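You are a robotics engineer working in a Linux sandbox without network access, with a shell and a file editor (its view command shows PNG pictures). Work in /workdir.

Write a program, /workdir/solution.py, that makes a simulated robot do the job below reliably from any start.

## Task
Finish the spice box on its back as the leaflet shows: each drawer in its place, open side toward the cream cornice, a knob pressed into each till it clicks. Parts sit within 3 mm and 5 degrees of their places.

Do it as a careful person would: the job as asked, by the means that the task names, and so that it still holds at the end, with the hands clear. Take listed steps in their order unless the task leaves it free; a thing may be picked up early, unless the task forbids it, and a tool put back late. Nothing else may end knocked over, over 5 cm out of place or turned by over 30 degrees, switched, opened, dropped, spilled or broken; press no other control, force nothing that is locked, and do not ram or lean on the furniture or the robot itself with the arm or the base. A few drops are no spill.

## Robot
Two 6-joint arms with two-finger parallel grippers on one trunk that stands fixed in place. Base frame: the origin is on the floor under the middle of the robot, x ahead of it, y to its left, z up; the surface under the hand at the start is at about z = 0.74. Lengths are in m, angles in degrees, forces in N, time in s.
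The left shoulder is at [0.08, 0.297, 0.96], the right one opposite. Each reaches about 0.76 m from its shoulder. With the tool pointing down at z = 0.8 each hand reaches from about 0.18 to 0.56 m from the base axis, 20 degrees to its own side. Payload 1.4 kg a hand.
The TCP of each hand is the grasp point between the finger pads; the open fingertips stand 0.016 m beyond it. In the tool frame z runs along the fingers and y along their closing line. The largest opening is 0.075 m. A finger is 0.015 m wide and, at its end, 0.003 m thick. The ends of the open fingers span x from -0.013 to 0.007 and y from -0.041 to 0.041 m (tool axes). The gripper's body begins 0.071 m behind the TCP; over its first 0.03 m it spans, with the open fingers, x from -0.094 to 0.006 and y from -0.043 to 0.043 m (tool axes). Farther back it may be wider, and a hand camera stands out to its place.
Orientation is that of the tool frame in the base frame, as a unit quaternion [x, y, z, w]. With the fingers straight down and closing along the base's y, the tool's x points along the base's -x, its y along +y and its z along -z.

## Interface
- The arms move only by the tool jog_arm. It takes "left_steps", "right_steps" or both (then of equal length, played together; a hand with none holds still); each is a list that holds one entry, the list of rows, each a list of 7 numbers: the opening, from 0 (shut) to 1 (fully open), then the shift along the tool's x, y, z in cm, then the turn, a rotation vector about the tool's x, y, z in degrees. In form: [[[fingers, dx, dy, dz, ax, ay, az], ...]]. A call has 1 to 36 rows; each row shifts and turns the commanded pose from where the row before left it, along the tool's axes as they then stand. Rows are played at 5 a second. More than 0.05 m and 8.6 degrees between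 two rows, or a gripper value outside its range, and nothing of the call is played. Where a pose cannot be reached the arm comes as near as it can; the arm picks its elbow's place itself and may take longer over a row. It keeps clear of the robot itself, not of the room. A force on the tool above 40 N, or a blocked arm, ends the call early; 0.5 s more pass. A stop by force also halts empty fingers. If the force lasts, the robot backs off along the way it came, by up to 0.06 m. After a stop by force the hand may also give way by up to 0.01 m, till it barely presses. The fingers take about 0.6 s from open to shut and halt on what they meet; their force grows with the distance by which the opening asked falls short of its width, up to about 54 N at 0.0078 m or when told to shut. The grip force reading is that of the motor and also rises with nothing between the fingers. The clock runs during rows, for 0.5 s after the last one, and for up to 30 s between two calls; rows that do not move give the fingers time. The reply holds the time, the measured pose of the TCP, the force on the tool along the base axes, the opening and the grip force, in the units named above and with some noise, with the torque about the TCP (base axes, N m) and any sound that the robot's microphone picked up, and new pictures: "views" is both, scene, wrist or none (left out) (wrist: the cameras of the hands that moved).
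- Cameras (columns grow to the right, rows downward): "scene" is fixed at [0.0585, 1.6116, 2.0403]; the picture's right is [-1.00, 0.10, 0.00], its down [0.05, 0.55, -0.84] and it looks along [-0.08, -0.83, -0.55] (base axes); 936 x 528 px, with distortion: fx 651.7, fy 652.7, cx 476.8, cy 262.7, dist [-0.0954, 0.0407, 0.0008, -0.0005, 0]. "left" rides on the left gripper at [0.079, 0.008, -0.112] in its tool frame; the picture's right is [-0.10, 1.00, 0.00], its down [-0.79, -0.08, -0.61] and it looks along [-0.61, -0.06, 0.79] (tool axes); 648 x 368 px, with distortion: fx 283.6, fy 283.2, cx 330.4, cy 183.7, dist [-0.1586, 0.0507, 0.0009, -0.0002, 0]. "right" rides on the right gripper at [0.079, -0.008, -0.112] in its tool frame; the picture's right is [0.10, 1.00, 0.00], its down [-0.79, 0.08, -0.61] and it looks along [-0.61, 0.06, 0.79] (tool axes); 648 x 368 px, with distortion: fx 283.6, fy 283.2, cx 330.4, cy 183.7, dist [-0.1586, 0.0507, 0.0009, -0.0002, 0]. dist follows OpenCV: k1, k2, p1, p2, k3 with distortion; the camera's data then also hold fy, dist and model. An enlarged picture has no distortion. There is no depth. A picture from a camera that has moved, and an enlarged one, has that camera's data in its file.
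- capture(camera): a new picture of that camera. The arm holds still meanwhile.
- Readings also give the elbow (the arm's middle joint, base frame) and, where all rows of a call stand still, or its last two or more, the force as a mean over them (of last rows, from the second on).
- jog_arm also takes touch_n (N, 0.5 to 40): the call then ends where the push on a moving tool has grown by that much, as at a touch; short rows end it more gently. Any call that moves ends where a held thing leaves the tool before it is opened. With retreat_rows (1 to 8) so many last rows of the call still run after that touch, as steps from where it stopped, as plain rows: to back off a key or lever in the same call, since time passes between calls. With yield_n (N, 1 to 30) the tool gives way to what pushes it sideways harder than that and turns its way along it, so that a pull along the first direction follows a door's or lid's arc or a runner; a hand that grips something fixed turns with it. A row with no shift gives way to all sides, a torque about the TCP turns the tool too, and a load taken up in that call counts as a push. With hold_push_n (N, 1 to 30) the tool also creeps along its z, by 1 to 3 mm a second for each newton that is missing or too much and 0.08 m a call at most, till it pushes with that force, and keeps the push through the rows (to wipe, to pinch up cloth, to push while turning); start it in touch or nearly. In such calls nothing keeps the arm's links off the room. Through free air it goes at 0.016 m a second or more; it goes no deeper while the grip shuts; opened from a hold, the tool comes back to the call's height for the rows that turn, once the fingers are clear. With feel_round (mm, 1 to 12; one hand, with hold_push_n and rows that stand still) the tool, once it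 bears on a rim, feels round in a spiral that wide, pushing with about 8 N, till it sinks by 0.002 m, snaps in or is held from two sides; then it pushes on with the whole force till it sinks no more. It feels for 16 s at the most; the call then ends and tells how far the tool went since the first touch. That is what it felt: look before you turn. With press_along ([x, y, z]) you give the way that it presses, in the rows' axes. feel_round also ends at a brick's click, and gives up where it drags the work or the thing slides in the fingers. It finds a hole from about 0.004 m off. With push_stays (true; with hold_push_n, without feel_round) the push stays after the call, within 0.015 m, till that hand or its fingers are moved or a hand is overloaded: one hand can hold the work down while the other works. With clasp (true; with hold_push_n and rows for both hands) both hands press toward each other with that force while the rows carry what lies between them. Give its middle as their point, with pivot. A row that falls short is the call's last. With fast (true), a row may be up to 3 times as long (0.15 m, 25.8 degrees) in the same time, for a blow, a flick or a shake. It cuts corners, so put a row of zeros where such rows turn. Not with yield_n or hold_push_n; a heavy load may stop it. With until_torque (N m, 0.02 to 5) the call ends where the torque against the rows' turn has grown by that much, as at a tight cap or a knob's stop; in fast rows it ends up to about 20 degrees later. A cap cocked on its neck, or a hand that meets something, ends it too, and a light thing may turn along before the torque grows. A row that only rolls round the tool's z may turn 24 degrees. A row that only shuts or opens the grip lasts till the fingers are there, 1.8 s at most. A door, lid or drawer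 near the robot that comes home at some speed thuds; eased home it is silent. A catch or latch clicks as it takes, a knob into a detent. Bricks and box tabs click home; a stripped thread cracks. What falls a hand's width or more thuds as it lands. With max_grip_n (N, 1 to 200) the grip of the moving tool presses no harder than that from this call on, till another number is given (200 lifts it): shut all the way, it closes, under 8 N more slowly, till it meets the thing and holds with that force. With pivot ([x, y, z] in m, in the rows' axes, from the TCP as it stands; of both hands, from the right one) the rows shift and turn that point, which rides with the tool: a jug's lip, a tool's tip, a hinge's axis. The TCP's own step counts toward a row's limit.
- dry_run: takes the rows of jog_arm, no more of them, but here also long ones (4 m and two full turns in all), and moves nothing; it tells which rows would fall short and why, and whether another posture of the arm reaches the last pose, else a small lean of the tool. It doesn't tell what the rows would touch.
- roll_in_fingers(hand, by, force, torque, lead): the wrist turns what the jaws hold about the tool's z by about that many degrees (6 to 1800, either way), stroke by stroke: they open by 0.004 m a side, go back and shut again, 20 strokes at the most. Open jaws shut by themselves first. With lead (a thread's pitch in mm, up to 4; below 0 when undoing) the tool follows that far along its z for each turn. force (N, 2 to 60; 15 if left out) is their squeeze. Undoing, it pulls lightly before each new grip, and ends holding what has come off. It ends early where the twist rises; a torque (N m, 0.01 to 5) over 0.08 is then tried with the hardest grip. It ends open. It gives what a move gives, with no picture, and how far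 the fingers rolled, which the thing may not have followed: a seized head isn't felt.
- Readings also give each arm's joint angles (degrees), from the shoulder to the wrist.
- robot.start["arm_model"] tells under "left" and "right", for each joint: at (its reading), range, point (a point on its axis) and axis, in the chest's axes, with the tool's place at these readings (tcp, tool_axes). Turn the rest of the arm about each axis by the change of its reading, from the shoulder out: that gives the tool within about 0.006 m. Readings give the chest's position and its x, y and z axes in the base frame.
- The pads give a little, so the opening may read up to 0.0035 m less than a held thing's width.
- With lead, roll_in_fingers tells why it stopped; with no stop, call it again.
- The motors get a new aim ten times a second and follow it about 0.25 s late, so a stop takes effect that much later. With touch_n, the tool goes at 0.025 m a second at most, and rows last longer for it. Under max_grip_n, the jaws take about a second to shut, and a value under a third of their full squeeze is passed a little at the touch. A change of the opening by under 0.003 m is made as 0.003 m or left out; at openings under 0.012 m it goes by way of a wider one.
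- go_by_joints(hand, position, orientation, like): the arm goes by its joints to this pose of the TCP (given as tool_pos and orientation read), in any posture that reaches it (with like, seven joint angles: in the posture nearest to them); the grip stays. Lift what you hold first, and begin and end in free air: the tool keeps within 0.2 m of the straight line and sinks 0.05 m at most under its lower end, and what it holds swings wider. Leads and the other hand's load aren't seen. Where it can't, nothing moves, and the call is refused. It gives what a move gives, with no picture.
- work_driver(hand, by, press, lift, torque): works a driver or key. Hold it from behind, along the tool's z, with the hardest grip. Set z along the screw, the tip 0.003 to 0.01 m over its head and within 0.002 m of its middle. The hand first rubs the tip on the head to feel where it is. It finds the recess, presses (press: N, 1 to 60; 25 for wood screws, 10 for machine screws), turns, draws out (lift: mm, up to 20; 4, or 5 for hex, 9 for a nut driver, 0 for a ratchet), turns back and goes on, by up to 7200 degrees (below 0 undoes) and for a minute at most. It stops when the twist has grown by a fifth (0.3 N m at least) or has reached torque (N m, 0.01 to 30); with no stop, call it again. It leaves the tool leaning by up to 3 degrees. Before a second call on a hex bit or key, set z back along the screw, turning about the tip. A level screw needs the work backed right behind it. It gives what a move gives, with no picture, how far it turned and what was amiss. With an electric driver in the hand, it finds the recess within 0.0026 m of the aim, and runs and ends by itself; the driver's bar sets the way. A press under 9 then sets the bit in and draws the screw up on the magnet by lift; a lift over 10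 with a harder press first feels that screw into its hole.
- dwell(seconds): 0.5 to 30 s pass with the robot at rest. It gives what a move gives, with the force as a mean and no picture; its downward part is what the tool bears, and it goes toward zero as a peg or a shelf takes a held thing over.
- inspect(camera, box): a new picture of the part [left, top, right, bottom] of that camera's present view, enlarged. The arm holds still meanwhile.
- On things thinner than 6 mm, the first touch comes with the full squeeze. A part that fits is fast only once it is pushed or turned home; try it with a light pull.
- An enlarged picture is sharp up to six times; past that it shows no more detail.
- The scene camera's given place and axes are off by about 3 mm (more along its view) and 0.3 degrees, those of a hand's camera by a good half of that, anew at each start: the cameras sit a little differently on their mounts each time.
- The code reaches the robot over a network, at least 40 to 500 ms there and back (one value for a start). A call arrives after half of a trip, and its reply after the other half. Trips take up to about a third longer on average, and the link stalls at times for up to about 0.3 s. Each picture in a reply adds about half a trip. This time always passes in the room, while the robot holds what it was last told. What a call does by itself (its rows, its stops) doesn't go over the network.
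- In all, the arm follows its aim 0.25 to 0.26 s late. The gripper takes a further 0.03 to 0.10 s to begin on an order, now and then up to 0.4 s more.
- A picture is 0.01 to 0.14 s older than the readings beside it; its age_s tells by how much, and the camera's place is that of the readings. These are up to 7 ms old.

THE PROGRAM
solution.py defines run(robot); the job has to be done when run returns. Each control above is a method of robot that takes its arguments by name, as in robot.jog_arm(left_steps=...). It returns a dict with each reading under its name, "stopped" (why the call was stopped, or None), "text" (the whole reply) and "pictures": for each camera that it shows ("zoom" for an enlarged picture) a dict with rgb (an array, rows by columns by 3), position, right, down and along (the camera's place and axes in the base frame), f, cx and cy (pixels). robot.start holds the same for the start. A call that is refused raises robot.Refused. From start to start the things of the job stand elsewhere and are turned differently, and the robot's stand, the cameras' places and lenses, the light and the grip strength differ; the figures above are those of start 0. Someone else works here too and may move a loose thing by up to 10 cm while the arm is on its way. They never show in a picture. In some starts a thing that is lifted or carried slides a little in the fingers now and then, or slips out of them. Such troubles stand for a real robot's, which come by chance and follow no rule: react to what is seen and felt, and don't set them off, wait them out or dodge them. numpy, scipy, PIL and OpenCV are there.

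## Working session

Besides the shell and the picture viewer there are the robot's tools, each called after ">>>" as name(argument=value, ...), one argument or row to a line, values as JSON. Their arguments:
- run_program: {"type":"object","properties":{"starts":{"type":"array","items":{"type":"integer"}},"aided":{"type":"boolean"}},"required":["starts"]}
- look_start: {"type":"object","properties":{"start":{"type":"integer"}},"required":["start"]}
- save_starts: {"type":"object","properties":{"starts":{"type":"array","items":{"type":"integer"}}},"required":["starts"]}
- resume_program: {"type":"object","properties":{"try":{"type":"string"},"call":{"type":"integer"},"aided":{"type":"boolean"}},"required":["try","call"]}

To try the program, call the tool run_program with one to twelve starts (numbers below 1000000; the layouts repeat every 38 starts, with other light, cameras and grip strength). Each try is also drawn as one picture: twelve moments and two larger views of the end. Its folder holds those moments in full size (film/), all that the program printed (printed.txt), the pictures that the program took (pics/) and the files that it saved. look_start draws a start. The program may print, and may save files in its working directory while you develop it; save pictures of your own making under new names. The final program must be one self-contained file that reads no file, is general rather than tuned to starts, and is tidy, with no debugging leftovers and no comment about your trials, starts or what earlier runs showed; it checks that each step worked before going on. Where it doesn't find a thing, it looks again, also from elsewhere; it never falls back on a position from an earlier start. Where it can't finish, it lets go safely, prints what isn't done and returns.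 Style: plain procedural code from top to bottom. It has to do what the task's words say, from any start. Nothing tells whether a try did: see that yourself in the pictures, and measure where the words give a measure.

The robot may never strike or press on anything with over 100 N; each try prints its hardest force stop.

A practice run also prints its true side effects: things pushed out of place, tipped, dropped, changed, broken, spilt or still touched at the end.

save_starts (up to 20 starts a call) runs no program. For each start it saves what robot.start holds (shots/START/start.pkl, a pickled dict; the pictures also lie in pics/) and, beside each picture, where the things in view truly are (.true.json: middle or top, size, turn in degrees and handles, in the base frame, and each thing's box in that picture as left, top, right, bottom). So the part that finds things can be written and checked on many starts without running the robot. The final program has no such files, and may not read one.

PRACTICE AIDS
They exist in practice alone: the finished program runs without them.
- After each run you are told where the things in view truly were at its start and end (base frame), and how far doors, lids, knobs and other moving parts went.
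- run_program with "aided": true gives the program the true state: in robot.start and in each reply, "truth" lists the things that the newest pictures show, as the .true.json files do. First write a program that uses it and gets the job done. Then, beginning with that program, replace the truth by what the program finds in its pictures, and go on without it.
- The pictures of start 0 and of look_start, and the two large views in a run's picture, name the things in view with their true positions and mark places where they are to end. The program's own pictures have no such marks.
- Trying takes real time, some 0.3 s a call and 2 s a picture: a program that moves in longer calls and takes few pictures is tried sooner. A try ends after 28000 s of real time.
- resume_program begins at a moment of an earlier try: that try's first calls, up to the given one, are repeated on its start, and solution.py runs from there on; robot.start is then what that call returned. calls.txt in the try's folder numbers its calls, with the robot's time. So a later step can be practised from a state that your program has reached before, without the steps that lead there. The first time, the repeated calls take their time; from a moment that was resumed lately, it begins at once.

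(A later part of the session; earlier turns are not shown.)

```bash
cd /workdir; sed -n 301,570p src/p5_work.py
```

```text
    """Lower a point of the tool by the shoulder alone, whose arc no other joint's sticking can bend."""
    aim = arm.aim.copy()
    aim[1] = shoulder_step(arm, arm.joints, tip, height)[1] + trail(arm, arm.joints, 1)[1]
    return play(job, arm, aim, pace=0.08)


def poise(job, arm, entry, tip, gap, within, lean, tries):
    """Settle a little above a pose, on the shoulder's arc through it."""
    above = tool_at(arm, shoulder_step(arm, joints_for(arm, entry)[0], tip, carried(entry, tip)[2] + gap))
    if (length(carried(above, tip) - carried(tool_now(arm), tip)) > 7 * MM
            or length(untwist(inverse(above) @ tool_now(arm))[:3]) > 2 * lean):
        glide(job, arm, shift(2 * MM * UP) @ above)
    return settle(job, arm, entry, tip, within, lean, gap, tries)


# ---------------------------------------------------------------- the drawers

def box_seen(job, arm):
    """Look at the box past the hand's load. Gives the shift from true places to those that the arm goes by."""
    shot = photograph(job, arm)
    for offset in np.eye(3)[:len(arm.load)] * 3 * MM:
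        paint(shot.free, shot, carried(shot.tool, np.vstack([arm.load + offset, arm.load - offset])), 0)
    return camera_at(arm, shot.joints, shot.way) @ shot.seat @ inverse(shot.pose) if anchor(shot, 80) else np.eye(4)


def leaning(toe, way, aside, height, tilt):
    """A drawer's pose over its cell, leaning toward a lower corner that stands aside from the cell's; mm and degrees."""
    lean = twist(np.r_[np.cross(UP, way) * tilt * DEG, 0, 0, 0])
    return shift(toe * (1, 1, 0) + (aside * way + height * UP) * MM) @ lean @ shift(-toe)


def insert_drawer(job, arm, hold, target):
    """Dip one corner of a held drawer into its cell, push it into the cell's corner, right it and lower it."""
    drawer, grasp, tried = hold.thing, hold.grasp, np.zeros(4)
    ways = np.array([(1, 1, 0), (1, -1, 0), (-1, 1, 0), (-1, -1, 0)])
    toes = drawer.shape.block[1] * ways + DRAWER_FOOT
    travel(job, arm, over(job, arm, shift(-DRAWER_FOOT) @ cell_pose(drawer) @ inverse(hold.seat), 14 * MM, 6 * MM))
    for _ in range(4):
        if not holds(arm, grasp):
            return False
        drift = box_seen(job, arm)
        see_held(job, arm, hold)
        cell, hand = drift @ cell_pose(drawer), inverse(hold.seat)
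        entries = cell @ np.array([leaning(toe, way, -3, 0, 6) for toe, way in zip(toes, ways)]) @ hand
        costs = strain(job, arm, entries, grasp.opening, 8 * MM) + tried + job.random.uniform(0, 0.1, 4)
        if np.isinf(costs.min()) or not -19 * MM < carried(hand, PAD)[2] < -MM:
            return False
        best = costs.argmin()
        toe, way, tip = toes[best], ways[best], carried(hold.seat, toes[best])
        tried[best] += 0.5
        glide(job, arm, shift(10 * MM * UP) @ entries[best])
        poise(job, arm, entries[best], tip, 6 * MM, 1.6 * MM, 1.2 * DEG, 4)
        if not holds(arm, grasp):
            return False
        dip(job, arm, tip, cell[2, 3] - 7 * MM)
        push = bearing(arm, tip, 1.7 * way - UP)
        if play(job, arm, arm.aim + push, pace=0.1, still=2):
            for height in (-8, -18):
                glide(job, arm, cell @ leaning(toe, way, 0, height, 0) @ hand, 0.1, push=push)
        depth = -carried(inverse(cell) @ tool_now(arm) @ hold.seat, toes)[:, 2].max()
        log("  entered", way, depth / MM, (carried(inverse(cell) @ tool_now(arm), tip) - toe) / MM, arm.force)  #dbg
        if depth > 8 * MM and holds(arm, grasp):
            glide(job, arm, shift(max(-carried(hand, FINGERTIP)[2] - 14 * MM, 0) * UP) @ drift @ target @ hand, 0.15,
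                  push=0 * push)
            log("  lowered", untwist(inverse(drift @ target) @ tool_now(arm) @ hold.seat) / np.r_[[DEG] * 3, [MM] * 3], arm.force)  #dbg
            if (inverse(cell) @ tool_now(arm) @ hold.seat)[2, 3] < 42 * MM:
                let_go(job, arm, grasp.width + 8 * MM)
                drawer.pose = cell_pose(drawer)
                map_room(job)
                rise(job, arm, 35 * MM)
                return True
        play(job, arm, arm.joints)
        glide(job, arm, shift(86 * MM * UP) @ cell @ hand)
    return False


def press(job, arm, thing, top, forces):
    """Press on a point of a thing with the shut fingers, harder and harder till something snaps."""
    tools = shift(top) @ pointing(*lattice((0, 0), (345, 32), 8).T) @ shift(-FINGERTIP)
    map_room(job, without=thing)
    costs = [strain(job, other, shift(3 * MM * UP) @ tools, 0, 15 * MM) + 0.7 * length(tools[:, :2, 2])
             + 0.3 * (other is not arm) for other in job.arms]
    map_room(job)
    choice, best = np.unravel_index(np.argmin(costs), np.shape(costs))
    arm, tool = job.arms[choice], tools[best]
    snaps = arm.snaps
    if np.isfinite(np.min(costs)):
        use(job, arm)
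        set_fingers(job, arm, 0)
        travel(job, arm, over(job, arm, tool, 15 * MM, 6 * MM))
        tool = box_seen(job, arm) @ tool
        poise(job, arm, tool, FINGERTIP, 7 * MM, 1.3 * MM, 3 * DEG, 4)
        dip(job, arm, FINGERTIP, carried(tool, FINGERTIP)[2] - 2 * MM)
        touch = arm.aim
        for force in forces:
            ok = arm.snaps == snaps and play(job, arm, touch + bearing(arm, FINGERTIP, -force * UP), pace=0.12, still=3)
            if ok: log("  press", force, (carried(tool_now(arm), FINGERTIP) - carried(tool, FINGERTIP)) / MM, arm.force)  #dbg
            if not ok:
                break
        play(job, arm, touch, pace=0.25)
        rise(job, arm, 30 * MM)
    return arm, arm.snaps > snaps


def height_in_cell(job, arm, drawer):
    """How far a drawer stands out of its cell; None where the picture does not show it there."""
    set_fingers(job, arm, FULL_OPENING)
    cell = box_seen(job, arm) @ cell_pose(drawer)
    shot = photograph(job, arm, carried(cell, corners(drawer.shape.plate * (1.2, 1.2, -3))))
    outline = np.vstack([dotted(rectangle(*drawer.shape.plate, 0), 3 * MM), HOLE])
    matches = [fit(lambda eye: outline, shift(height * MM * UP) @ cell, [shot], loose(0.5, (0.5, 0.5, 2)), (4, 3, 2))
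               for height in range(0, 46, 3)]
    match = max(matches, key=lambda match: match.hits - 300 * match.pose[2, 3])
    unlike = length(plate_tint(drawer.shape, match.pose, [shot]) - TINTS[drawer.name])
    log("  in cell", f"share {match.share:.2f} {match.hits} unlike {unlike:.2f}", (inverse(cell) @ match.pose)[:3, 3] / MM)  #dbg
    return (inverse(cell) @ match.pose)[2, 3] if match.share > 0.4 else None


def seat_drawer(job, arm, drawer):
    """See that a drawer has slid home, and push it there if it sticks."""
    for _ in range(4):
        height = height_in_cell(job, arm, drawer)
        if height is None:
            lose(job, drawer)
            return False
        if height < 2 * MM:
            drawer.pose = cell_pose(drawer)
            map_room(job)
            return True
        drawer.pose = shift(height * UP) @ cell_pose(drawer)
        arm, _ = press(job, arm, drawer, drawer.pose[:3, 3] - (12 * MM, 0, 0), (5, 9))
    return False


# ---------------------------------------------------------------- the knobs

def insert_knob(job, arm, hold, target):
    """Set a held knob's peg into a drawer's hole and let it go. The pictures tell least along the view."""
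    grasp, mouth = hold.grasp, shift(-PEG_END - KNOB_SEAT * UP) @ target
    low = 48 * MM - (mouth @ inverse(hold.seat) @ arm.mount)[2, 3]
    for along, across in ((0, 0), (1.8, 0), (-1.8, 0), (0, 0), (3, 0.8), (-3, -0.8), (0, 1.5), (0, -1.5)):
        if across == 0 == along:
            travel(job, arm, over(job, arm, mouth @ inverse(hold.seat), max(low, 10 * MM), 6 * MM))
            hole = box_seen(job, arm) @ shift(target[:3, 3] * (1, 1, 0))
        for _ in range(2):
            if not holds(arm, grasp):
                return False
            shot = see_held(job, arm, hold, [carried(hole, HOLE[:, :3] * 2)])
            if shot is not None and shot.pose[2, 3] > 25 * MM:
                match = fit(lambda eye: HOLE, hole, [shot], loose(0.1, (0.25, 0.25, 0.12)), (7, 4, 2, 2))
                log("  hole", match.share, (match.pose - hole)[:3, 3] / MM)  #dbg
                hole = match.pose if match.share > 0.55 else hole
            view = unit((hole - tool_now(arm) @ arm.mount)[:3, 3] * (1, 1, 0))
            aim = hole[:3, 3] - target[:3, 3] * (1, 1, 0) + (along * view + across * np.cross(UP, view)) * MM
            entry, tip = shift(aim) @ mouth @ inverse(hold.seat), carried(hold.seat, PEG_END)
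            if np.isinf(strain(job, arm, entry[None], 27 * MM, 6 * MM)[0]):
                return False
            poise(job, arm, entry, tip, 4 * MM, 0.7 * MM, 2 * DEG, 4)
        dip(job, arm, tip, hole[2, 3] - 9 * MM)
        touch = arm.aim
        play(job, arm, touch + bearing(arm, tip, -2.5 * UP), pace=0.15, still=2)
        depth = hole[2, 3] - carried(tool_now(arm), tip)[2]
        log("  peg", (along, across), (carried(tool_now(arm), tip) - hole[:3, 3]) / MM, arm.force)  #dbg
        if depth > 5.5 * MM and holds(arm, grasp):
            play(job, arm, arm.joints, pace=0.25)
            let_go(job, arm, min(grasp.opening, 31 * MM))
            hold.thing.pose = target
            map_room(job)
            rise(job, arm, 25 * MM)
            return True
        play(job, arm, arm.joints, pace=0.25)
        glide(job, arm, shift(9 * MM * UP) @ entry)
    return False


def stands_in_hole(job, arm, knob, seat):
    set_fingers(job, arm, FULL_OPENING)
    knob.pose = seat
    if see_again(job, arm, knob) is None:
        return False
    miss = knob.pose[:3, 3] - seat[:3, 3]
    if knob.pose[2, 2] < 0.95 or length(miss[:2]) > 6 * MM or miss[2] > 7 * MM:
        map_room(job)
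        return False
    knob.pose = seat
    return True


def seat_knob(job, arm, knob, seat, snaps):
    """Press a knob that stands in its hole till it has snapped in."""
    for _ in range(4):
        if not stands_in_hole(job, arm, knob, seat):
            return False
        if sum(other.snaps for other in job.arms) > snaps:
            return True
        arm = press(job, arm, knob, seat[:3, 3] + 8 * MM * UP, (16, 22, 28))[0]
    return False


# ---------------------------------------------------------------- the job

def place(job, thing):
    """Bring one thing to its place, by as many moves as it takes."""
    for _ in range(10):
        if thing.pose is None and not search(job, thing):
            return False
        if thing.shape is not KNOB and not study_sides(job, thing):
            continue
        move = plan_move(job, thing)
        if move is None:
            if nudge(job, thing):
                continue
            return False
        arm, grasp = move.hold
        log("MOVE", thing.name, arm.name, f"cost {move.cost:.2f}", "to", move.drawer and move.drawer.name, thing.pose[:3, 3] / MM, move.target[:3, 3] / MM, "tilt", np.arccos(-0.9999 * (thing.pose @ grasp.pose)[2, 2]) // DEG, np.arccos(-0.9999 * (move.target @ grasp.pose)[2, 2]) // DEG, grasp.square, DBG.t)  #dbg
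        use(job, arm)
        hold, snaps = take(job, arm, thing, grasp), sum(other.snaps for other in job.arms)
        if hold is None:
            continue
        step = set_down if move.drawer is None else insert_knob if thing.shape is KNOB else insert_drawer
        if not step(job, arm, hold, move.target):
            put_away(job, arm, hold)
        elif step is insert_drawer and seat_drawer(job, arm, thing):
            return True
        elif step is insert_knob and seat_knob(job, arm, thing, move.target, snaps):
            move.drawer.knob = thing
            return True
    return False


def get_ready(robot):
    """Find the box, learn both arms' errors and find the loose things. Gives None if the box is not seen."""
    def thing(name, shape):
        return SimpleNamespace(name=name, shape=shape, pose=None, last_seen=None, done=False, knob=None, failed=[])

    job = SimpleNamespace(robot=robot, arms=[new_arm(name, robot.start) for name in SHOULDERS], shots=[],
                          drawers=[thing(name, NARROW if x > 0 else WIDE) for name, (x, _) in CELLS.items()],
                          knobs=[thing("knob", KNOB) for _ in CELLS], leaflet=shift((0.16, 0, TABLE)),
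                          surveyed=False, hunches=[], random=np.random.default_rng(0))
    for arm in job.arms:
        arm.lens = develop(arm, robot.start["pictures"][arm.name])
        regain_aim(job, arm)
    map_room(job)
    job.active, points = job.arms[1], table_points()
    wanted = np.full(len(points), 2)
    for arm, other in (job.arms, job.arms[::-1]):
        use(job, arm)
        if not meet_box(job, arm):
            return None
        if not other.sights:
            other.root = arm.root @ shift(other.shoulder - arm.shoulder)
        map_room(job)
        study_box(job, arm, 9)
        shots = [shot for shot in job.shots if shot.arm is arm]
        arm.board_tint = board_tint(shots)
        wanted -= sighted_from(arm, np.array([shot.joints for shot in shots]), points).sum(0)
        mine = (points[:, 1] * arm.shoulder[1] > 0) | bool(other.sights)
        wanted[mine] = survey(job, arm, points[mine], wanted[mine])
    find_leaflet(job, job.shots)
    find_drawers(job, job.shots)
    find_knobs(job, job.shots)
    job.surveyed = True
    map_room(job)
    return job
```

```bash
cd /workdir; ls -d runs/023*; grep -h -E "entered|lowered" runs/023*/log.txt | head -90
```

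```text
runs/023_start10
runs/023_start13
runs/023_start19
runs/023_start2
runs/023_start3
runs/023_start5
[102]   entered [-1  1  0] 18.725705053322695 [-2.56  3.96 51.27] [0.4 0.8 1.9]
[103]   lowered [ 0.41  0.07 -0.06  0.38  0.48  2.12] [0.2 0.1 2.1]
[132]   entered [-1  1  0] 11.55868091482362 [ 1.73 -0.17 57.9 ] [ 7.3 -7.2  1.7]
[133]   lowered [-0.56 -0.52  0.07  1.47 -0.87  5.35] [-3.   2.5  4.1]
[164]   entered [-1 -1  0] 14.731141983349314 [ 0.22 -1.35 55.21] [7.8 4.4 1.5]
[165]   lowered [ 0.14 -0.18  0.06  0.95  0.76  2.57] [ 0.5 -0.4  2.1]
[208]   entered [-1  1  0] 1.6067307043719086 [ 0.26  2.1  67.66] [-0.9 -0.3  8.8]
[219]   entered [-1 -1  0] 19.612639428509624 [-5.54 -2.53 50.36] [0.1 2.  2.8]
[220]   lowered [ 0.35  0.31 -0.06 -1.38  0.63  1.81] [ 0.5 -1.1  5.7]
[259]   entered [-1  1  0] 17.612592051167116 [-3.02  2.72 52.39] [ 1.4 -0.8  1.8]
[260]   lowered [ 0.02  0.01 -0.11  0.18 -0.39  2.42] [-0.7 -0.5  5.1]
[288]   entered [-1  1  0] 18.89597971426278 [-1.66  1.97 51.1 ] [ 2.  -2.1  2.1]
[289]   lowered [ 0.05  0.21 -0.08 -0.69 -0.31  1.13] [ 0.7 -0.5  3.6]
[320]   entered [-1  1  0] 16.195535865164903 [-2.76  0.97 53.8 ] [ 8.1 -5.3  0.2]
[321]   lowered [ 0.17  0.05 -0.19 -0.17  0.36  1.71] [ 0.3 -0.6  3.6]
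[127]   entered [-1 -1  0] 17.140279778058336 [-1.56 -2.1  52.86] [6.2 7.8 0.5]
[128]   lowered [ 0.11 -0.03  0.1  -1.16  0.58  2.62] [ 0.1 -0.3  2.7]
[157]   entered [-1  1  0] 12.357285206745207 [ 1.5  -1.04 57.01] [ 7.4 -6.   1.9]
[158]   lowered [-0.53 -0.52 -0.19  0.89 -2.56  8.92] [-0.1 -0.3  3.2]
[181]   entered [-1  1  0] 17.170547014216872 [ 1.6   2.75 52.37] [ 1.9 -0.2  2. ]
[182]   lowered [ 0.33 -0.71 -0.38  2.17  0.03  7.06] [-0.2  0.4  3.4]
[238]   entered [-1  1  0] 20.25056663063593 [-2.04  1.46 49.75] [-0.9  0.5  2. ]
[239]   lowered [ 0.1   0.15 -0.1  -1.42  0.16  1.65] [-0.4 -0.3  1.5]
[265]   entered [-1 -1  0] 19.8404108758818 [-1.97 -3.95 50.16] [2.1 1.3 1.8]
[266]   lowered [-0.06  0.09  0.01 -1.53 -0.53  3.9 ] [1.2 0.6 3.8]
[293]   entered [-1  1  0] 19.25868153117105 [-3.08  1.91 50.74] [ 1.5 -1.3  2.6]
[294]   lowered [-0.3   0.2   0.03 -1.47  0.16  2.85] [-0.3  0.2  5.2]
[355]   entered [-1 -1  0] 15.098508373944636 [-3.09 -2.39 54.9 ] [6.4 2.5 0.8]
[356]   lowered [ 0.02  0.23 -0.08 -0.52 -1.02  0.61] [0.2 0.  5.1]
[94]   entered [-1  1  0] 18.992808528778085 [-3.43  2.89 50.99] [1.4 0.1 1.5]
[95]   lowered [-0.23 -0.03  0.05  0.04  0.08  0.89] [-0.4  1.3  3.8]
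[120]   entered [-1  1  0] 17.725653904879444 [-0.64  3.81 52.27] [ 1.9 -1.6  2.7]
[121]   lowered [ 0.09 -0.14 -0.07  0.88  0.64  1.68] [0.2 0.  1.9]
[150]   entered [ 1 -1  0] 17.995818057360086 [ 1.76 -2.13 52.  ] [-0.7 -0.2  2.2]
[151]   lowered [ 0.32  0.1  -0.26 -0.81  0.47  0.34] [1.4 0.4 1.5]
[317]   entered [-1 -1  0] 20.62497946158529 [-2.34 -3.49 49.38] [1.7 2.4 2.5]
[318]   lowered [-0.39  0.12  0.05 -0.73 -0.36  0.39] [2.2 3.  5.4]
[342]   entered [-1  1  0] 21.319739696287318 [-2.65  2.48 48.68] [ 1.9 -2.1  1.8]
[343]   lowered [ 0.23  0.09 -0.06 -0.44  0.39 -0.66] [ 0.8 -0.6  1.8]
[368]   entered [-1  1  0] 18.10685588365006 [-2.78  2.44 51.89] [ 5.5 -8.5  0.8]
[369]   lowered [-0.05 -0.04  0.05 -0.68  0.14 -0.51] [ 0.  -0.6  1.8]
[394]   entered [-1  1  0] 17.006596457510696 [ 2.86  0.73 52.48] [ 1.5 -1.5  2.2]
[395]   lowered [-0.35 -0.99 -0.34  2.16 -0.44 11.42] [-3.1  2.8  4.9]
[97]   entered [-1 -1  0] 20.789004336457207 [-2.02 -1.6  49.21] [2.6 1.3 1.9]
[98]   lowered [ 0.04  0.15  0.06 -0.63 -0.25  1.33] [ 0.6 -0.4  2.2]
[144]   entered [-1  1  0] 17.1338093785656 [ 0.22 -0.37 52.64] [ 2.1 -2.   3. ]
[145]   lowered [-0.55 -0.52  0.03  0.44 -1.32  7.64] [ 0.7 -0.4  1.9]
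[172]   entered [-1 -1  0] 15.934191129720256 [ 2.04  0.26 53.45] [1.7 2.1 2.1]
[173]   lowered [ 0.42 -0.63 -0.05  1.93  1.16  2.25] [ 1.7 -0.5  2. ]
[212]   entered [-1  1  0] 19.243718628647585 [-2.96  1.94 50.76] [ 1.  -2.1  2.8]
[213]   lowered [ 0.41  0.09 -0.14 -0.8   0.61  3.16] [-1.5  1.3  3.6]
[258]   entered [-1 -1  0] 21.07207710066318 [-3.04 -2.4  48.93] [2.3 2.2 2. ]
[259]   lowered [-0.18  0.53  0.15 -1.57 -0.03  0.47] [ 0.8 -0.6  3.2]
[308]   entered [-1  1  0] 19.828450572671663 [-1.95  1.6  50.17] [ 1.9 -2.6  3.2]
[309]   lowered [ 0.03  0.16  0.29 -0.45 -0.01  2.35] [-0.1  0.   1. ]
[354]   entered [-1  1  0] 19.079925983093542 [-1.46  1.29 50.92] [ 1.5 -1.   2.8]
[355]   lowered [-0.15  0.19  0.18 -0.04 -0.14  0.88] [1.  0.  1.5]
[152]   entered [-1  1  0] 19.508150768123024 [-1.86  1.23 50.48] [ 2.3 -1.2  2. ]
[153]   lowered [-0.09  0.04  0.01 -0.91 -0.88  2.93] [0.4 0.5 2.3]
[93]   entered [-1 -1  0] 15.454919885701752 [-2.51 -1.12 54.44] [0.9 1.4 2.2]
[94]   lowered [ 0.28  0.17 -0.17  0.3   0.87  3.41] [-0.6  0.2  1. ]
[180]   entered [ 1 -1  0] 15.78959641697307 [ 1.62 -2.15 54.14] [-2.8 -0.1  3.4]
[181]   lowered [ 0.29 -0.1  -0.13  0.05  0.63  2.93] [ 0.2 -0.5  2.4]
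[210]   entered [-1  1  0] 15.612717923554667 [-2.37  2.03 54.39] [1.3 0.5 2.5]
[211]   lowered [-0.25 -0.    0.17  0.29 -0.22  4.21] [-0.7  0.5  1.6]
[290]   entered [-1  1  0] 1.7587745888446582 [-14.97  11.71  68.24] [ 4.1  0.4 14.1]
[301]   entered [-1 -1  0] 16.505474542810635 [-1.97 -0.81 53.49] [0.9 1.1 1.8]
[302]   lowered [ 0.16 -0.12  0.07  0.91  0.84  1.24] [-0.1  0.5  1.5]
[364]   entered [-1 -1  0] 11.096928912887515 [59.81 21.04 44.64] [ 5.2  2.4 11.1]
[365]   lowered [  4.55 -10.34  -1.09  35.36  13.37  23.74] [ 8.4  2.7 15.4]
```

```bash
cd /workdir; grep -h "in cell" runs/023*/log.txt | head -50; for r in runs/023*; do echo $r; grep -h "anchor" $r/log.txt | awk '{h=$7; s=$9; n++; if (h<80 || s<0.5) f++} END {print n, f}'; done; cat dev/tplan.py; cat dev/th2.py
```

```text
[108]   in cell share 0.80 61 unlike 0.10 [-0.4   0.78  0.38]
[138]   in cell share 0.80 61 unlike 0.11 [-0.39  0.86  0.26]
[170]   in cell share 0.88 67 unlike 0.05 [-0.02  0.83  1.6 ]
[225]   in cell share 0.78 59 unlike 0.03 [ 0.55 -0.01 -0.14]
[265]   in cell share 0.86 76 unlike 0.05 [ 0.14 -1.09  1.66]
[294]   in cell share 0.88 77 unlike 0.04 [-0.49  0.51  1.29]
[326]   in cell share 0.83 73 unlike 0.09 [-0.33 -0.19  0.04]
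[133]   in cell share 0.75 57 unlike 0.07 [-1.16  0.42  0.99]
[163]   in cell share 0.71 54 unlike 0.14 [ 0.15 -0.34 -0.35]
[187]   in cell share 0.87 66 unlike 0.04 [-0.54  0.63  1.56]
[244]   in cell share 0.68 52 unlike 0.06 [ 0.8   0.85 -0.39]
[271]   in cell share 0.83 73 unlike 0.09 [ 0.35 -0.98  0.85]
[299]   in cell share 0.70 62 unlike 0.13 [ 0.43 -0.4  -0.23]
[361]   in cell share 0.90 79 unlike 0.02 [-0.29 -0.25  0.29]
[100]   in cell share 0.83 63 unlike 0.09 [-1.27  0.56  1.3 ]
[126]   in cell share 0.86 65 unlike 0.01 [-0.32  0.6   1.21]
[156]   in cell share 0.83 63 unlike 0.05 [0.12 0.06 1.35]
[323]   in cell share 0.86 76 unlike 0.10 [ 0.17 -0.45  1.64]
[348]   in cell share 0.85 75 unlike 0.02 [-0.42  0.06 -0.48]
[374]   in cell share 0.86 76 unlike 0.01 [-0.03 -0.28 -0.14]
[400]   in cell share 0.82 62 unlike 0.05 [ 0.49 -0.16 -0.03]
[103]   in cell share 0.82 62 unlike 0.10 [ 0.34 -0.36  0.2 ]
[150]   in cell share 0.83 63 unlike 0.12 [-0.16  0.77 -0.14]
[178]   in cell share 0.83 63 unlike 0.04 [-0.11  0.86  0.89]
[218]   in cell share 0.82 62 unlike 0.06 [ 0.37 -0.34  0.01]
[264]   in cell share 0.85 75 unlike 0.13 [ 0.24 -0.96  0.73]
[314]   in cell share 0.83 73 unlike 0.14 [-0.47  0.87  2.74]
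[328]   in cell share 0.91 80 unlike 0.02 [ 0.65  0.28 -0.47]
[360]   in cell share 0.83 73 unlike 0.07 [-0.13 -0.1   0.12]
[158]   in cell share 0.82 62 unlike 0.20 [-0.13  0.13 -0.62]
[99]   in cell share 0.76 58 unlike 0.09 [-0.87  0.22  2.77]
[114]   in cell share 0.80 61 unlike 0.10 [-1.55 -0.72  3.25]
[126]   in cell share 0.82 62 unlike 0.12 [-1.49 -0.74  3.15]
[139]   in cell share 0.82 62 unlike 0.10 [-1.48 -0.72  3.11]
[186]   in cell share 0.83 63 unlike 0.13 [ 0.35  0.04 -0.31]
[216]   in cell share 0.87 66 unlike 0.05 [ 0.14 -0.48  1.82]
[307]   in cell share 0.88 67 unlike 0.20 [-0.34  0.38  2.65]
[319]   in cell share 0.86 65 unlike 0.15 [-0.19  0.28  2.1 ]
[331]   in cell share 0.86 65 unlike 0.15 [-0.1   0.42  2.23]
[344]   in cell share 0.87 66 unlike 0.16 [0.06 0.46 1.99]
[370]   in cell share 0.08 7 unlike 0.43 [-0.5   0.02  5.52]
runs/023_start10
59 8
runs/023_start13
74 5
runs/023_start19
354 170
runs/023_start2
65 11
runs/023_start3
53 12
runs/023_start5
78 27
from show import *
DBG.file=sys.stdout
def world(st,rng):
    th,b=truth(st); start=pickle.load(open(f'/workdir/shots/{st}/start.pkl','rb'))
    job=SimpleNamespace(arms=[new_arm(n,start) for n in SHOULDERS],surveyed=True,random=np.random.default_rng(0),leaflet=shift((0.225,0.05,TABLE)),knobs=[],drawers=[])
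    for a in job.arms: a.root=shift(a.shoulder-b+(0,0,-0.003)); a.errors[3]=rng.normal()*2.5*DEG
    for n,(x,y) in CELLS.items():
        t=[t for t in th if n in t['name']][0]; F=shift(t['centre'])@turn('z',(t['yaw']+90)*DEG)
        if t['tilt']>45: F=F@turn('y',np.pi/2*np.sign(F[1,0]*t['centre'][1]))
        else: F=shift(t['centre'])@turn('x',-np.sign(t['centre'][1])*t['tilt']*DEG)@turn('z',(t['yaw']+90)*DEG)
        job.drawers.append(SimpleNamespace(name=n,shape=NARROW if x>0 else WIDE,pose=F@shift((0,0,.035)),done=False,failed=[],knob=None))
    for t in th:
        if 'knob' in t['name']:
            F=shift(t['centre'])@turn('z',(t['yaw']+rng.choice([147,213])+180)*DEG)@turn('y',-t['tilt']*DEG)@shift((0,0,.009))
            if t['tilt']==76: F[2,3]=floor_under(F[:3,3])+0.0108
            job.knobs.append(SimpleNamespace(name='k',shape=KNOB,pose=F,done=False,failed=[]))
    return job,b
def tilt_of(T): return np.arccos(-T[2,2])/DEG
if __name__=='__main__':
  for st in map(int,sys.argv[1:]):
    job,b=world(st,np.random.default_rng(st)); line=f'{st} {b[0]:.3f} {b[1]:.3f}'; t0=time.time()
    for th in job.drawers+sorted(job.knobs,key=lambda k:-k.pose[0,3]):
        line+=' '+th.name[:2]+':'
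        for _ in range(7):
            m=plan_move(job,th)
            if m is None:
                p=plan_nudge(job,th)
                if p is None: line+=f'NONE{(th.pose[:2,3]/MM).round()}'; break
                d=(p[1][1]-p[1][0])[:3,3]*0.8; line+=f'N{p[0].name[0]}{(th.pose[:2,3]/MM).round()}{(d[:2]/MM).round()}'
                th.pose=lying_knob(th.pose[:3,3]+d,job.random.uniform(0,6.3)) if th.shape is KNOB else shift(d)@th.pose; map_room(job); continue
            line+=m.hold[0].name[0]+('' if m.hold[1].square else '~'); th.pose=m.target
            if m.drawer: line+=f'{m.cost:.1f}/{tilt_of(m.target@m.hold[1].pose):.0f}'; break
        if th.shape is not KNOB: th.pose=cell_pose(th); th.done=True
        elif m and m.drawer: m.drawer.knob=th
    print(line,f'{time.time()-t0:.0f}s',flush=True)
from show import *
import re
def vec(t): return np.array(t.split(),float)
for run in ['023_start2','023_start10','023_start13']:
    R='../runs/'+run; job=undump(R+'/ready.pkl'); name=None
    for l in open(R+'/log.txt'):
        n=int(l[1:l.index(']')]) if l.startswith('[') else 0
        m=re.search(r'MOVE knob \w+ cost \S+ to (\w+)',l)
        if m: name=m[1]; print(run,name,l[l.index('tilt'):].strip()[:15])
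        if '  hole' in l:
            s=load_shot(R,n); s.arm=[a for a in job.arms if a.name==s.hand][0]
            half=np.array([23,23 if CELLS[name][0]>0 else 32])*MM; c=shift(np.r_[CELLS[name],0]*MM); out=''
            for r in (4.0,4.2,4.4):
                H=circle((0,0,0),r*MM,24); m=fit(lambda e:H,c,[s],loose(0.1,(2,2,0.3)),(7,4,2,2)); out+=f' r{r} {m.share:.2f} {(m.pose-c)[:2,3]/MM}'
            P=dotted(rectangle(-half,half,0),2*MM); m=fit(lambda e:P,c,[s],loose(0.2,(2,2,0.5)),(7,4,2,2)); out+=f' plate {m.share:.2f} {(m.pose-c)[:3,3]/MM}'
            last=f'   {n} z{s.pose[2,3]/MM:.0f} v{unit((c-s.pose)[:2,3])}'+out
        if '  peg' in l: print(last,l[l.index('peg')+3:l.rindex('[')])
```

```bash
cd /workdir/dev; python3 th2.py 2>&1 | cut -c1-230 | head -90
```

```text
023_start2 yellow tilt 26.0 49.0 
   384 z172 v[0.42 0.91] r4.0 0.29 [-0.61 -0.86] r4.2 0.33 [-0.38 -0.81] r4.4 0.33 [-0.04 -0.81] plate 0.95 [ 0.02  0.24 -0.19]  (0, 0) [-2.04  0.22 -8.98] 
023_start2 green tilt 12.0 64.0 
023_start2 green tilt 12.0 63.0 
   428 z45 v[0.88 0.47] r4.0 0.54 [-1.23 -0.01] r4.2 0.62 [-1.19  0.19] r4.4 0.67 [-1.05  0.41] plate 0.99 [-3.14 -0.94  0.36]  (0, 0) [-0.23 -0.45 -7.58] 
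023_start2 blue tilt 32.0 46.0 
   470 z177 v[ 0.19 -0.98] r4.0 0.38 [-0.38 -0.13] r4.2 0.50 [-0.17  0.34] r4.4 0.33 [-0.24  0.55] plate 0.85 [0.68 0.25 0.2 ]  (0, 0) [-1.95  0.36 -9.43] 
023_start2 teal tilt 30.0 43.0 
   503 z62 v[0.77 0.64] r4.0 0.62 [-1.03  0.45] r4.2 0.42 [-0.42  0.45] r4.4 0.62 [-1.05  0.89] plate 0.92 [-2.26 -0.83  0.6 ]  (0, 0) [-0.14 -0.12 -0.89] 
   512 z67 v[0.77 0.64] r4.0 0.67 [-0.68 -0.04] r4.2 0.88 [-0.87  0.16] r4.4 0.88 [-0.78  0.29] plate 0.94 [-2.39 -1.56  0.8 ]  (1.8, 0) [ 0.46  0.5  -9.41] 
023_start2 None tilt 15.0 16.0 
023_start2 orange tilt 30.0 46.0 
   567 z57 v[0.76 0.64] r4.0 0.75 [0.82 0.41] r4.2 0.79 [1.04 0.3 ] r4.4 0.75 [1.15 0.33] plate 0.93 [ 0.15 -0.43  0.57]  (0, 0) [-0.82 -0.91 -7.73] 
023_start2 cream tilt 6.0 70.0 T
   605 z50 v[0.89 0.46] r4.0 1.00 [ 0.25 -0.34] r4.2 1.00 [ 0.03 -0.45] r4.4 1.00 [-0.15 -0.49] plate 1.00 [0.23 0.38 0.09]  (0, 0) [-0.87  1.63 -1.47] 
   605 z50 v[0.89 0.46] r4.0 1.00 [ 0.25 -0.34] r4.2 1.00 [ 0.03 -0.45] r4.4 1.00 [-0.15 -0.49] plate 1.00 [0.23 0.38 0.09]  (1.8, 0) [-0.3   0.17 -8.75] 
023_start2 purple tilt 13.0 75.0 
   690 z44 v[ 0.43 -0.9 ] r4.0 0.00 [0. 0.] r4.2 0.00 [0. 0.] r4.4 0.00 [0. 0.] plate 0.00 [0. 0. 0.]  (0, 0) [ 0.23 -1.13  0.79] 
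   690 z44 v[ 0.43 -0.9 ] r4.0 0.00 [0. 0.] r4.2 0.00 [0. 0.] r4.4 0.00 [0. 0.] plate 0.00 [0. 0. 0.]  (1.8, 0) [ 1.29 -3.11  0.73] 
   690 z44 v[ 0.43 -0.9 ] r4.0 0.00 [0. 0.] r4.2 0.00 [0. 0.] r4.4 0.00 [0. 0.] plate 0.00 [0. 0. 0.]  (-1.8, 0) [0.02 0.42 2.13] 
   741 z33 v[ 0.42 -0.91] r4.0 0.58 [ 0.48 -0.99] r4.2 0.62 [ 0.17 -1.32] r4.4 0.79 [ 0.2  -1.53] plate 0.92 [-1.98 -0.    0.83]  (0, 0) [-2.08  1.44 -9.59] 
023_start10 None tilt 48.0 44.0 
023_start10 None tilt 33.0 32.0 
023_start10 green tilt 30.0 45.0 
   375 z55 v[0.77 0.64] r4.0 0.54 [-0.99 -0.26] r4.2 0.50 [-1.12 -0.05] r4.4 0.62 [-1.06  0.15] plate 0.95 [-1.62  0.41 -0.18]  (0, 0) [-0.64 -0.22 -8.98] 
023_start10 yellow tilt 12.0 65.0 
   412 z47 v[0.88 0.47] r4.0 0.67 [0.64 0.4 ] r4.2 0.62 [0.78 0.46] r4.4 0.62 [0.92 0.68] plate 0.99 [-0.46 -0.25  0.45]  (0, 0) [-0.94  0.46 -4.06] 
   412 z47 v[0.88 0.47] r4.0 0.67 [0.64 0.4 ] r4.2 0.62 [0.78 0.46] r4.4 0.62 [0.92 0.68] plate 0.99 [-0.46 -0.25  0.45]  (1.8, 0) [ -0.76   0.51 -10.14] 
023_start10 blue tilt 18.0 58.0 
   456 z50 v[ 0.76 -0.65] r4.0 0.67 [-0.43  1.4 ] r4.2 0.79 [-0.48  1.14] r4.4 0.71 [-0.25  1.02] plate 0.98 [-2.44  1.01  0.68]  (0, 0) [-1.53  0.65 -9.36] 
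023_start10 teal tilt 30.0 45.0 
   499 z60 v[0.88 0.47] r4.0 0.50 [0.06 0.91] r4.2 0.83 [0.21 0.91] r4.4 0.79 [0.29 1.06] plate 0.95 [-2.21 -0.63  1.04]  (0, 0) [-0.6   0.21 -0.97] 
   509 z60 v[0.88 0.47] r4.0 0.58 [-0.42  1.27] r4.2 0.92 [-0.34  1.32] r4.4 0.75 [-0.11  1.38] plate 0.94 [-3.05 -0.58  1.13]  (1.8, 0) [ 0.91  0.73 -1.13] 
   522 z60 v[0.88 0.47] r4.0 0.83 [-1.3   1.57] r4.2 0.96 [-1.33  1.77] r4.4 0.71 [-1.17  1.85] plate 0.95 [-3.49  0.21  0.82]  (-1.8, 0) [-1.75 -0.72 -1.23] 
   536 z59 v[0.88 0.47] r4.0 0.33 [-0.29  1.53] r4.2 0.62 [-0.93  2.37] r4.4 0.38 [-0.22  1.17] plate 0.96 [-3.49  0.48  1.07]  (0, 0) [-0.91 -0.31 -2.17] 
   547 z61 v[0.89 0.46] r4.0 0.71 [-1.23  2.15] r4.2 0.83 [-1.27  2.36] r4.4 0.79 [-1.13  2.47] plate 0.95 [-3.78  0.63  1.03]  (3, 0.8) [ 0.58  1.47 -3.19] 
   555 z60 v[0.89 0.46] r4.0 0.71 [-0.18  2.55] r4.2 0.88 [-0.34  2.8 ] r4.4 0.96 [-0.2   2.89] plate 0.94 [-3.39  0.79  1.28]  (-3, -0.8) [-2.94 -2.33 -2.36] 
   565 z60 v[0.89 0.46] r4.0 0.75 [-1.06  2.13] r4.2 0.92 [-1.18  2.33] r4.4 0.92 [-1.06  2.46] plate 0.94 [-3.58  0.73  0.91]  (0, 1.5) [ -1.67   0.48 -10.27] 
023_start10 cream tilt 30.0 46.0 
   604 z51 v[ 0.62 -0.78] r4.0 0.58 [-0.25  1.32] r4.2 0.54 [-0.36  1.05] r4.4 0.50 [-0.42  0.49] plate 0.92 [ 0.08  0.32 -0.26]  (0, 0) [-1.29  1.04 -9.06] 
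023_start10 purple tilt 12.0 62.0 
   638 z47 v[ 0.78 -0.63] r4.0 0.58 [-0.66  1.38] r4.2 0.67 [-0.65  1.12] r4.4 0.62 [-0.49  0.97] plate 0.99 [-2.15  0.83  0.51]  (0, 0) [-0.19  0.38 -6.78] 
023_start10 orange tilt 48.0 26.0 
023_start10 orange tilt 42.0 22.0 
023_start10 orange tilt 48.0 24.0 
   685 z173 v[-0.8   0.59] r4.0 0.21 [0.71 0.35] r4.2 0.25 [1.13 0.65] r4.4 0.29 [1.13 0.42] plate 0.74 [-0.49  1.17 -0.41]  (0, 0) [ -0.66  -1.45 -11.01] 
023_start13 blue tilt 42.0 33.0 
   379 z176 v[-0.65  0.76] r4.0 0.25 [ 0.02 -0.95] r4.2 0.46 [-1.07 -0.94] r4.4 0.29 [-0.89 -0.76] plate 0.75 [-0.56 -0.2   0.26]  (0, 0) [-2.4   0.02 -9.41] 
023_start13 None tilt 36.0 37.0 
023_start13 green tilt 30.0 44.0 
   436 z60 v[0.89 0.46] r4.0 0.75 [-1.97 -0.17] r4.2 0.96 [-1.96 -0.05] r4.4 0.54 [-1.69  0.04] plate 0.94 [-3.37 -1.    0.43]  (0, 0) [-0.64  0.08 -8.85] 
023_start13 teal tilt 42.0 35.0 
023_start13 yellow tilt 18.0 51.0 
   478 z40 v[0.89 0.46] r4.0 0.83 [-1.38 -0.17] r4.2 0.54 [-1.16 -0.23] r4.4 0.54 [-0.92 -0.06] plate 0.95 [-2.67 -1.65  0.39]  (0, 0) [-0.4  -0.11 -7.58] 
023_start13 teal tilt 27.0 52.0 
023_start13 None tilt 8.0 8.0 Fa
023_start13 teal tilt 18.0 57.0 
   542 z27 v[0.89 0.45] r4.0 0.50 [-2.21 -0.8 ] r4.2 0.58 [-2.3  -0.58] r4.4 0.88 [-2.55 -0.24] plate 1.00 [-2.47 -0.13 -0.48]  (0, 0) [-0.08 -0.3  -6.67] 
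023_start13 purple tilt 48.0 27.0 
   580 z174 v[-0.65 -0.76] r4.0 0.29 [ 1.01 -0.7 ] r4.2 0.33 [ 1.01 -0.46] r4.4 0.33 [ 1.24 -0.35] plate 0.74 [-0.24  0.11  0.52]  (0, 0) [-0.15  0.27 -1.53] 
   590 z177 v[-0.97 -0.25] r4.0 0.17 [-0.69 -1.03] r4.2 0.21 [-0.53 -0.72] r4.4 0.17 [-0.37 -0.5 ] plate 0.95 [0.26 0.67 0.71]  (1.8, 0) [-1.83 -0.78 -1.28] 
   603 z175 v[-0.92 -0.4 ] r4.0 0.25 [ 0.9  -1.48] r4.2 0.25 [ 0.86 -1.19] r4.4 0.25 [ 0.83 -0.9 ] plate 0.91 [0.9  0.81 0.65]  (-1.8, 0) [ 1.41  0.23 -1.31] 
   616 z176 v[-0.96 -0.28] r4.0 0.17 [ 0.2  -1.12] r4.2 0.21 [ 0.92 -2.42] r4.4 0.21 [ 0.58 -1.89] plate 0.93 [-0.05  0.48  0.53]  (0, 0) [-0.71 -0.28 -2.17] 
   625 z176 v[-0.91 -0.42] r4.0 0.12 [-0.42 -0.98] r4.2 0.12 [-0.29 -0.66] r4.4 0.12 [-0.09 -0.39] plate 0.88 [0.24 0.42 0.67]  (3, 0.8) [-2.99 -1.45 -2.52] 
   636 z175 v[-0.87 -0.49] r4.0 0.33 [ 1.42 -0.83] r4.2 0.21 [ 1.41 -0.61] r4.4 0.21 [ 0.79 -0.77] plate 0.93 [0.75 0.76 0.62]  (-3, -0.8) [ 1.52  2.79 -1.67] 
   649 z175 v[-0.88 -0.47] r4.0 0.25 [ 0.56 -2.03] r4.2 0.29 [ 0.51 -1.79] r4.4 0.21 [ 0.56 -1.53] plate 0.93 [0.55 0.25 0.71]  (0, 1.5) [ 0.35 -1.5  -2.02] 
   660 z173 v[-0.92 -0.39] r4.0 0.21 [ 0.26 -0.18] r4.2 0.21 [0.37 0.03] r4.4 0.17 [0.53 0.37] plate 0.91 [1.03 1.08 0.84]  (0, -1.5) [-1.16  2.72 -1.92] 
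023_start13 purple tilt 48.0 25.0 
   700 z174 v[0.9  0.44] r4.0 0.21 [-0.61  0.35] r4.2 0.17 [-0.33  0.37] r4.4 0.25 [-0.26  0.1 ] plate 0.96 [0.53 1.02 0.49]  (0, 0) [-0.62  0.33 -8.87] 
023_start13 cream tilt 12.0 64.0 
   733 z47 v[0.88 0.47] r4.0 0.79 [-1.12  0.5 ] r4.2 0.67 [-1.15  0.67] r4.4 0.62 [-0.93  0.94] plate 0.96 [-1.76  0.52  0.2 ]  (0, 0) [-0.2  -0.16 -6.3 ] 
023_start13 None tilt 47.0 47.0 
023_start13 orange tilt 30.0 44.0 
023_start13 orange tilt 48.0 28.0 
   824 z174 v[-0.99  0.16] r4.0 0.12 [-0.94 -1.66] r4.2 0.21 [-1.14 -0.99] r4.4 0.21 [-0.8  -0.78] plate 0.83 [-0.31 -0.99 -0.22]  (0, 0) [ -1.09   1.65 -10.18] 
```

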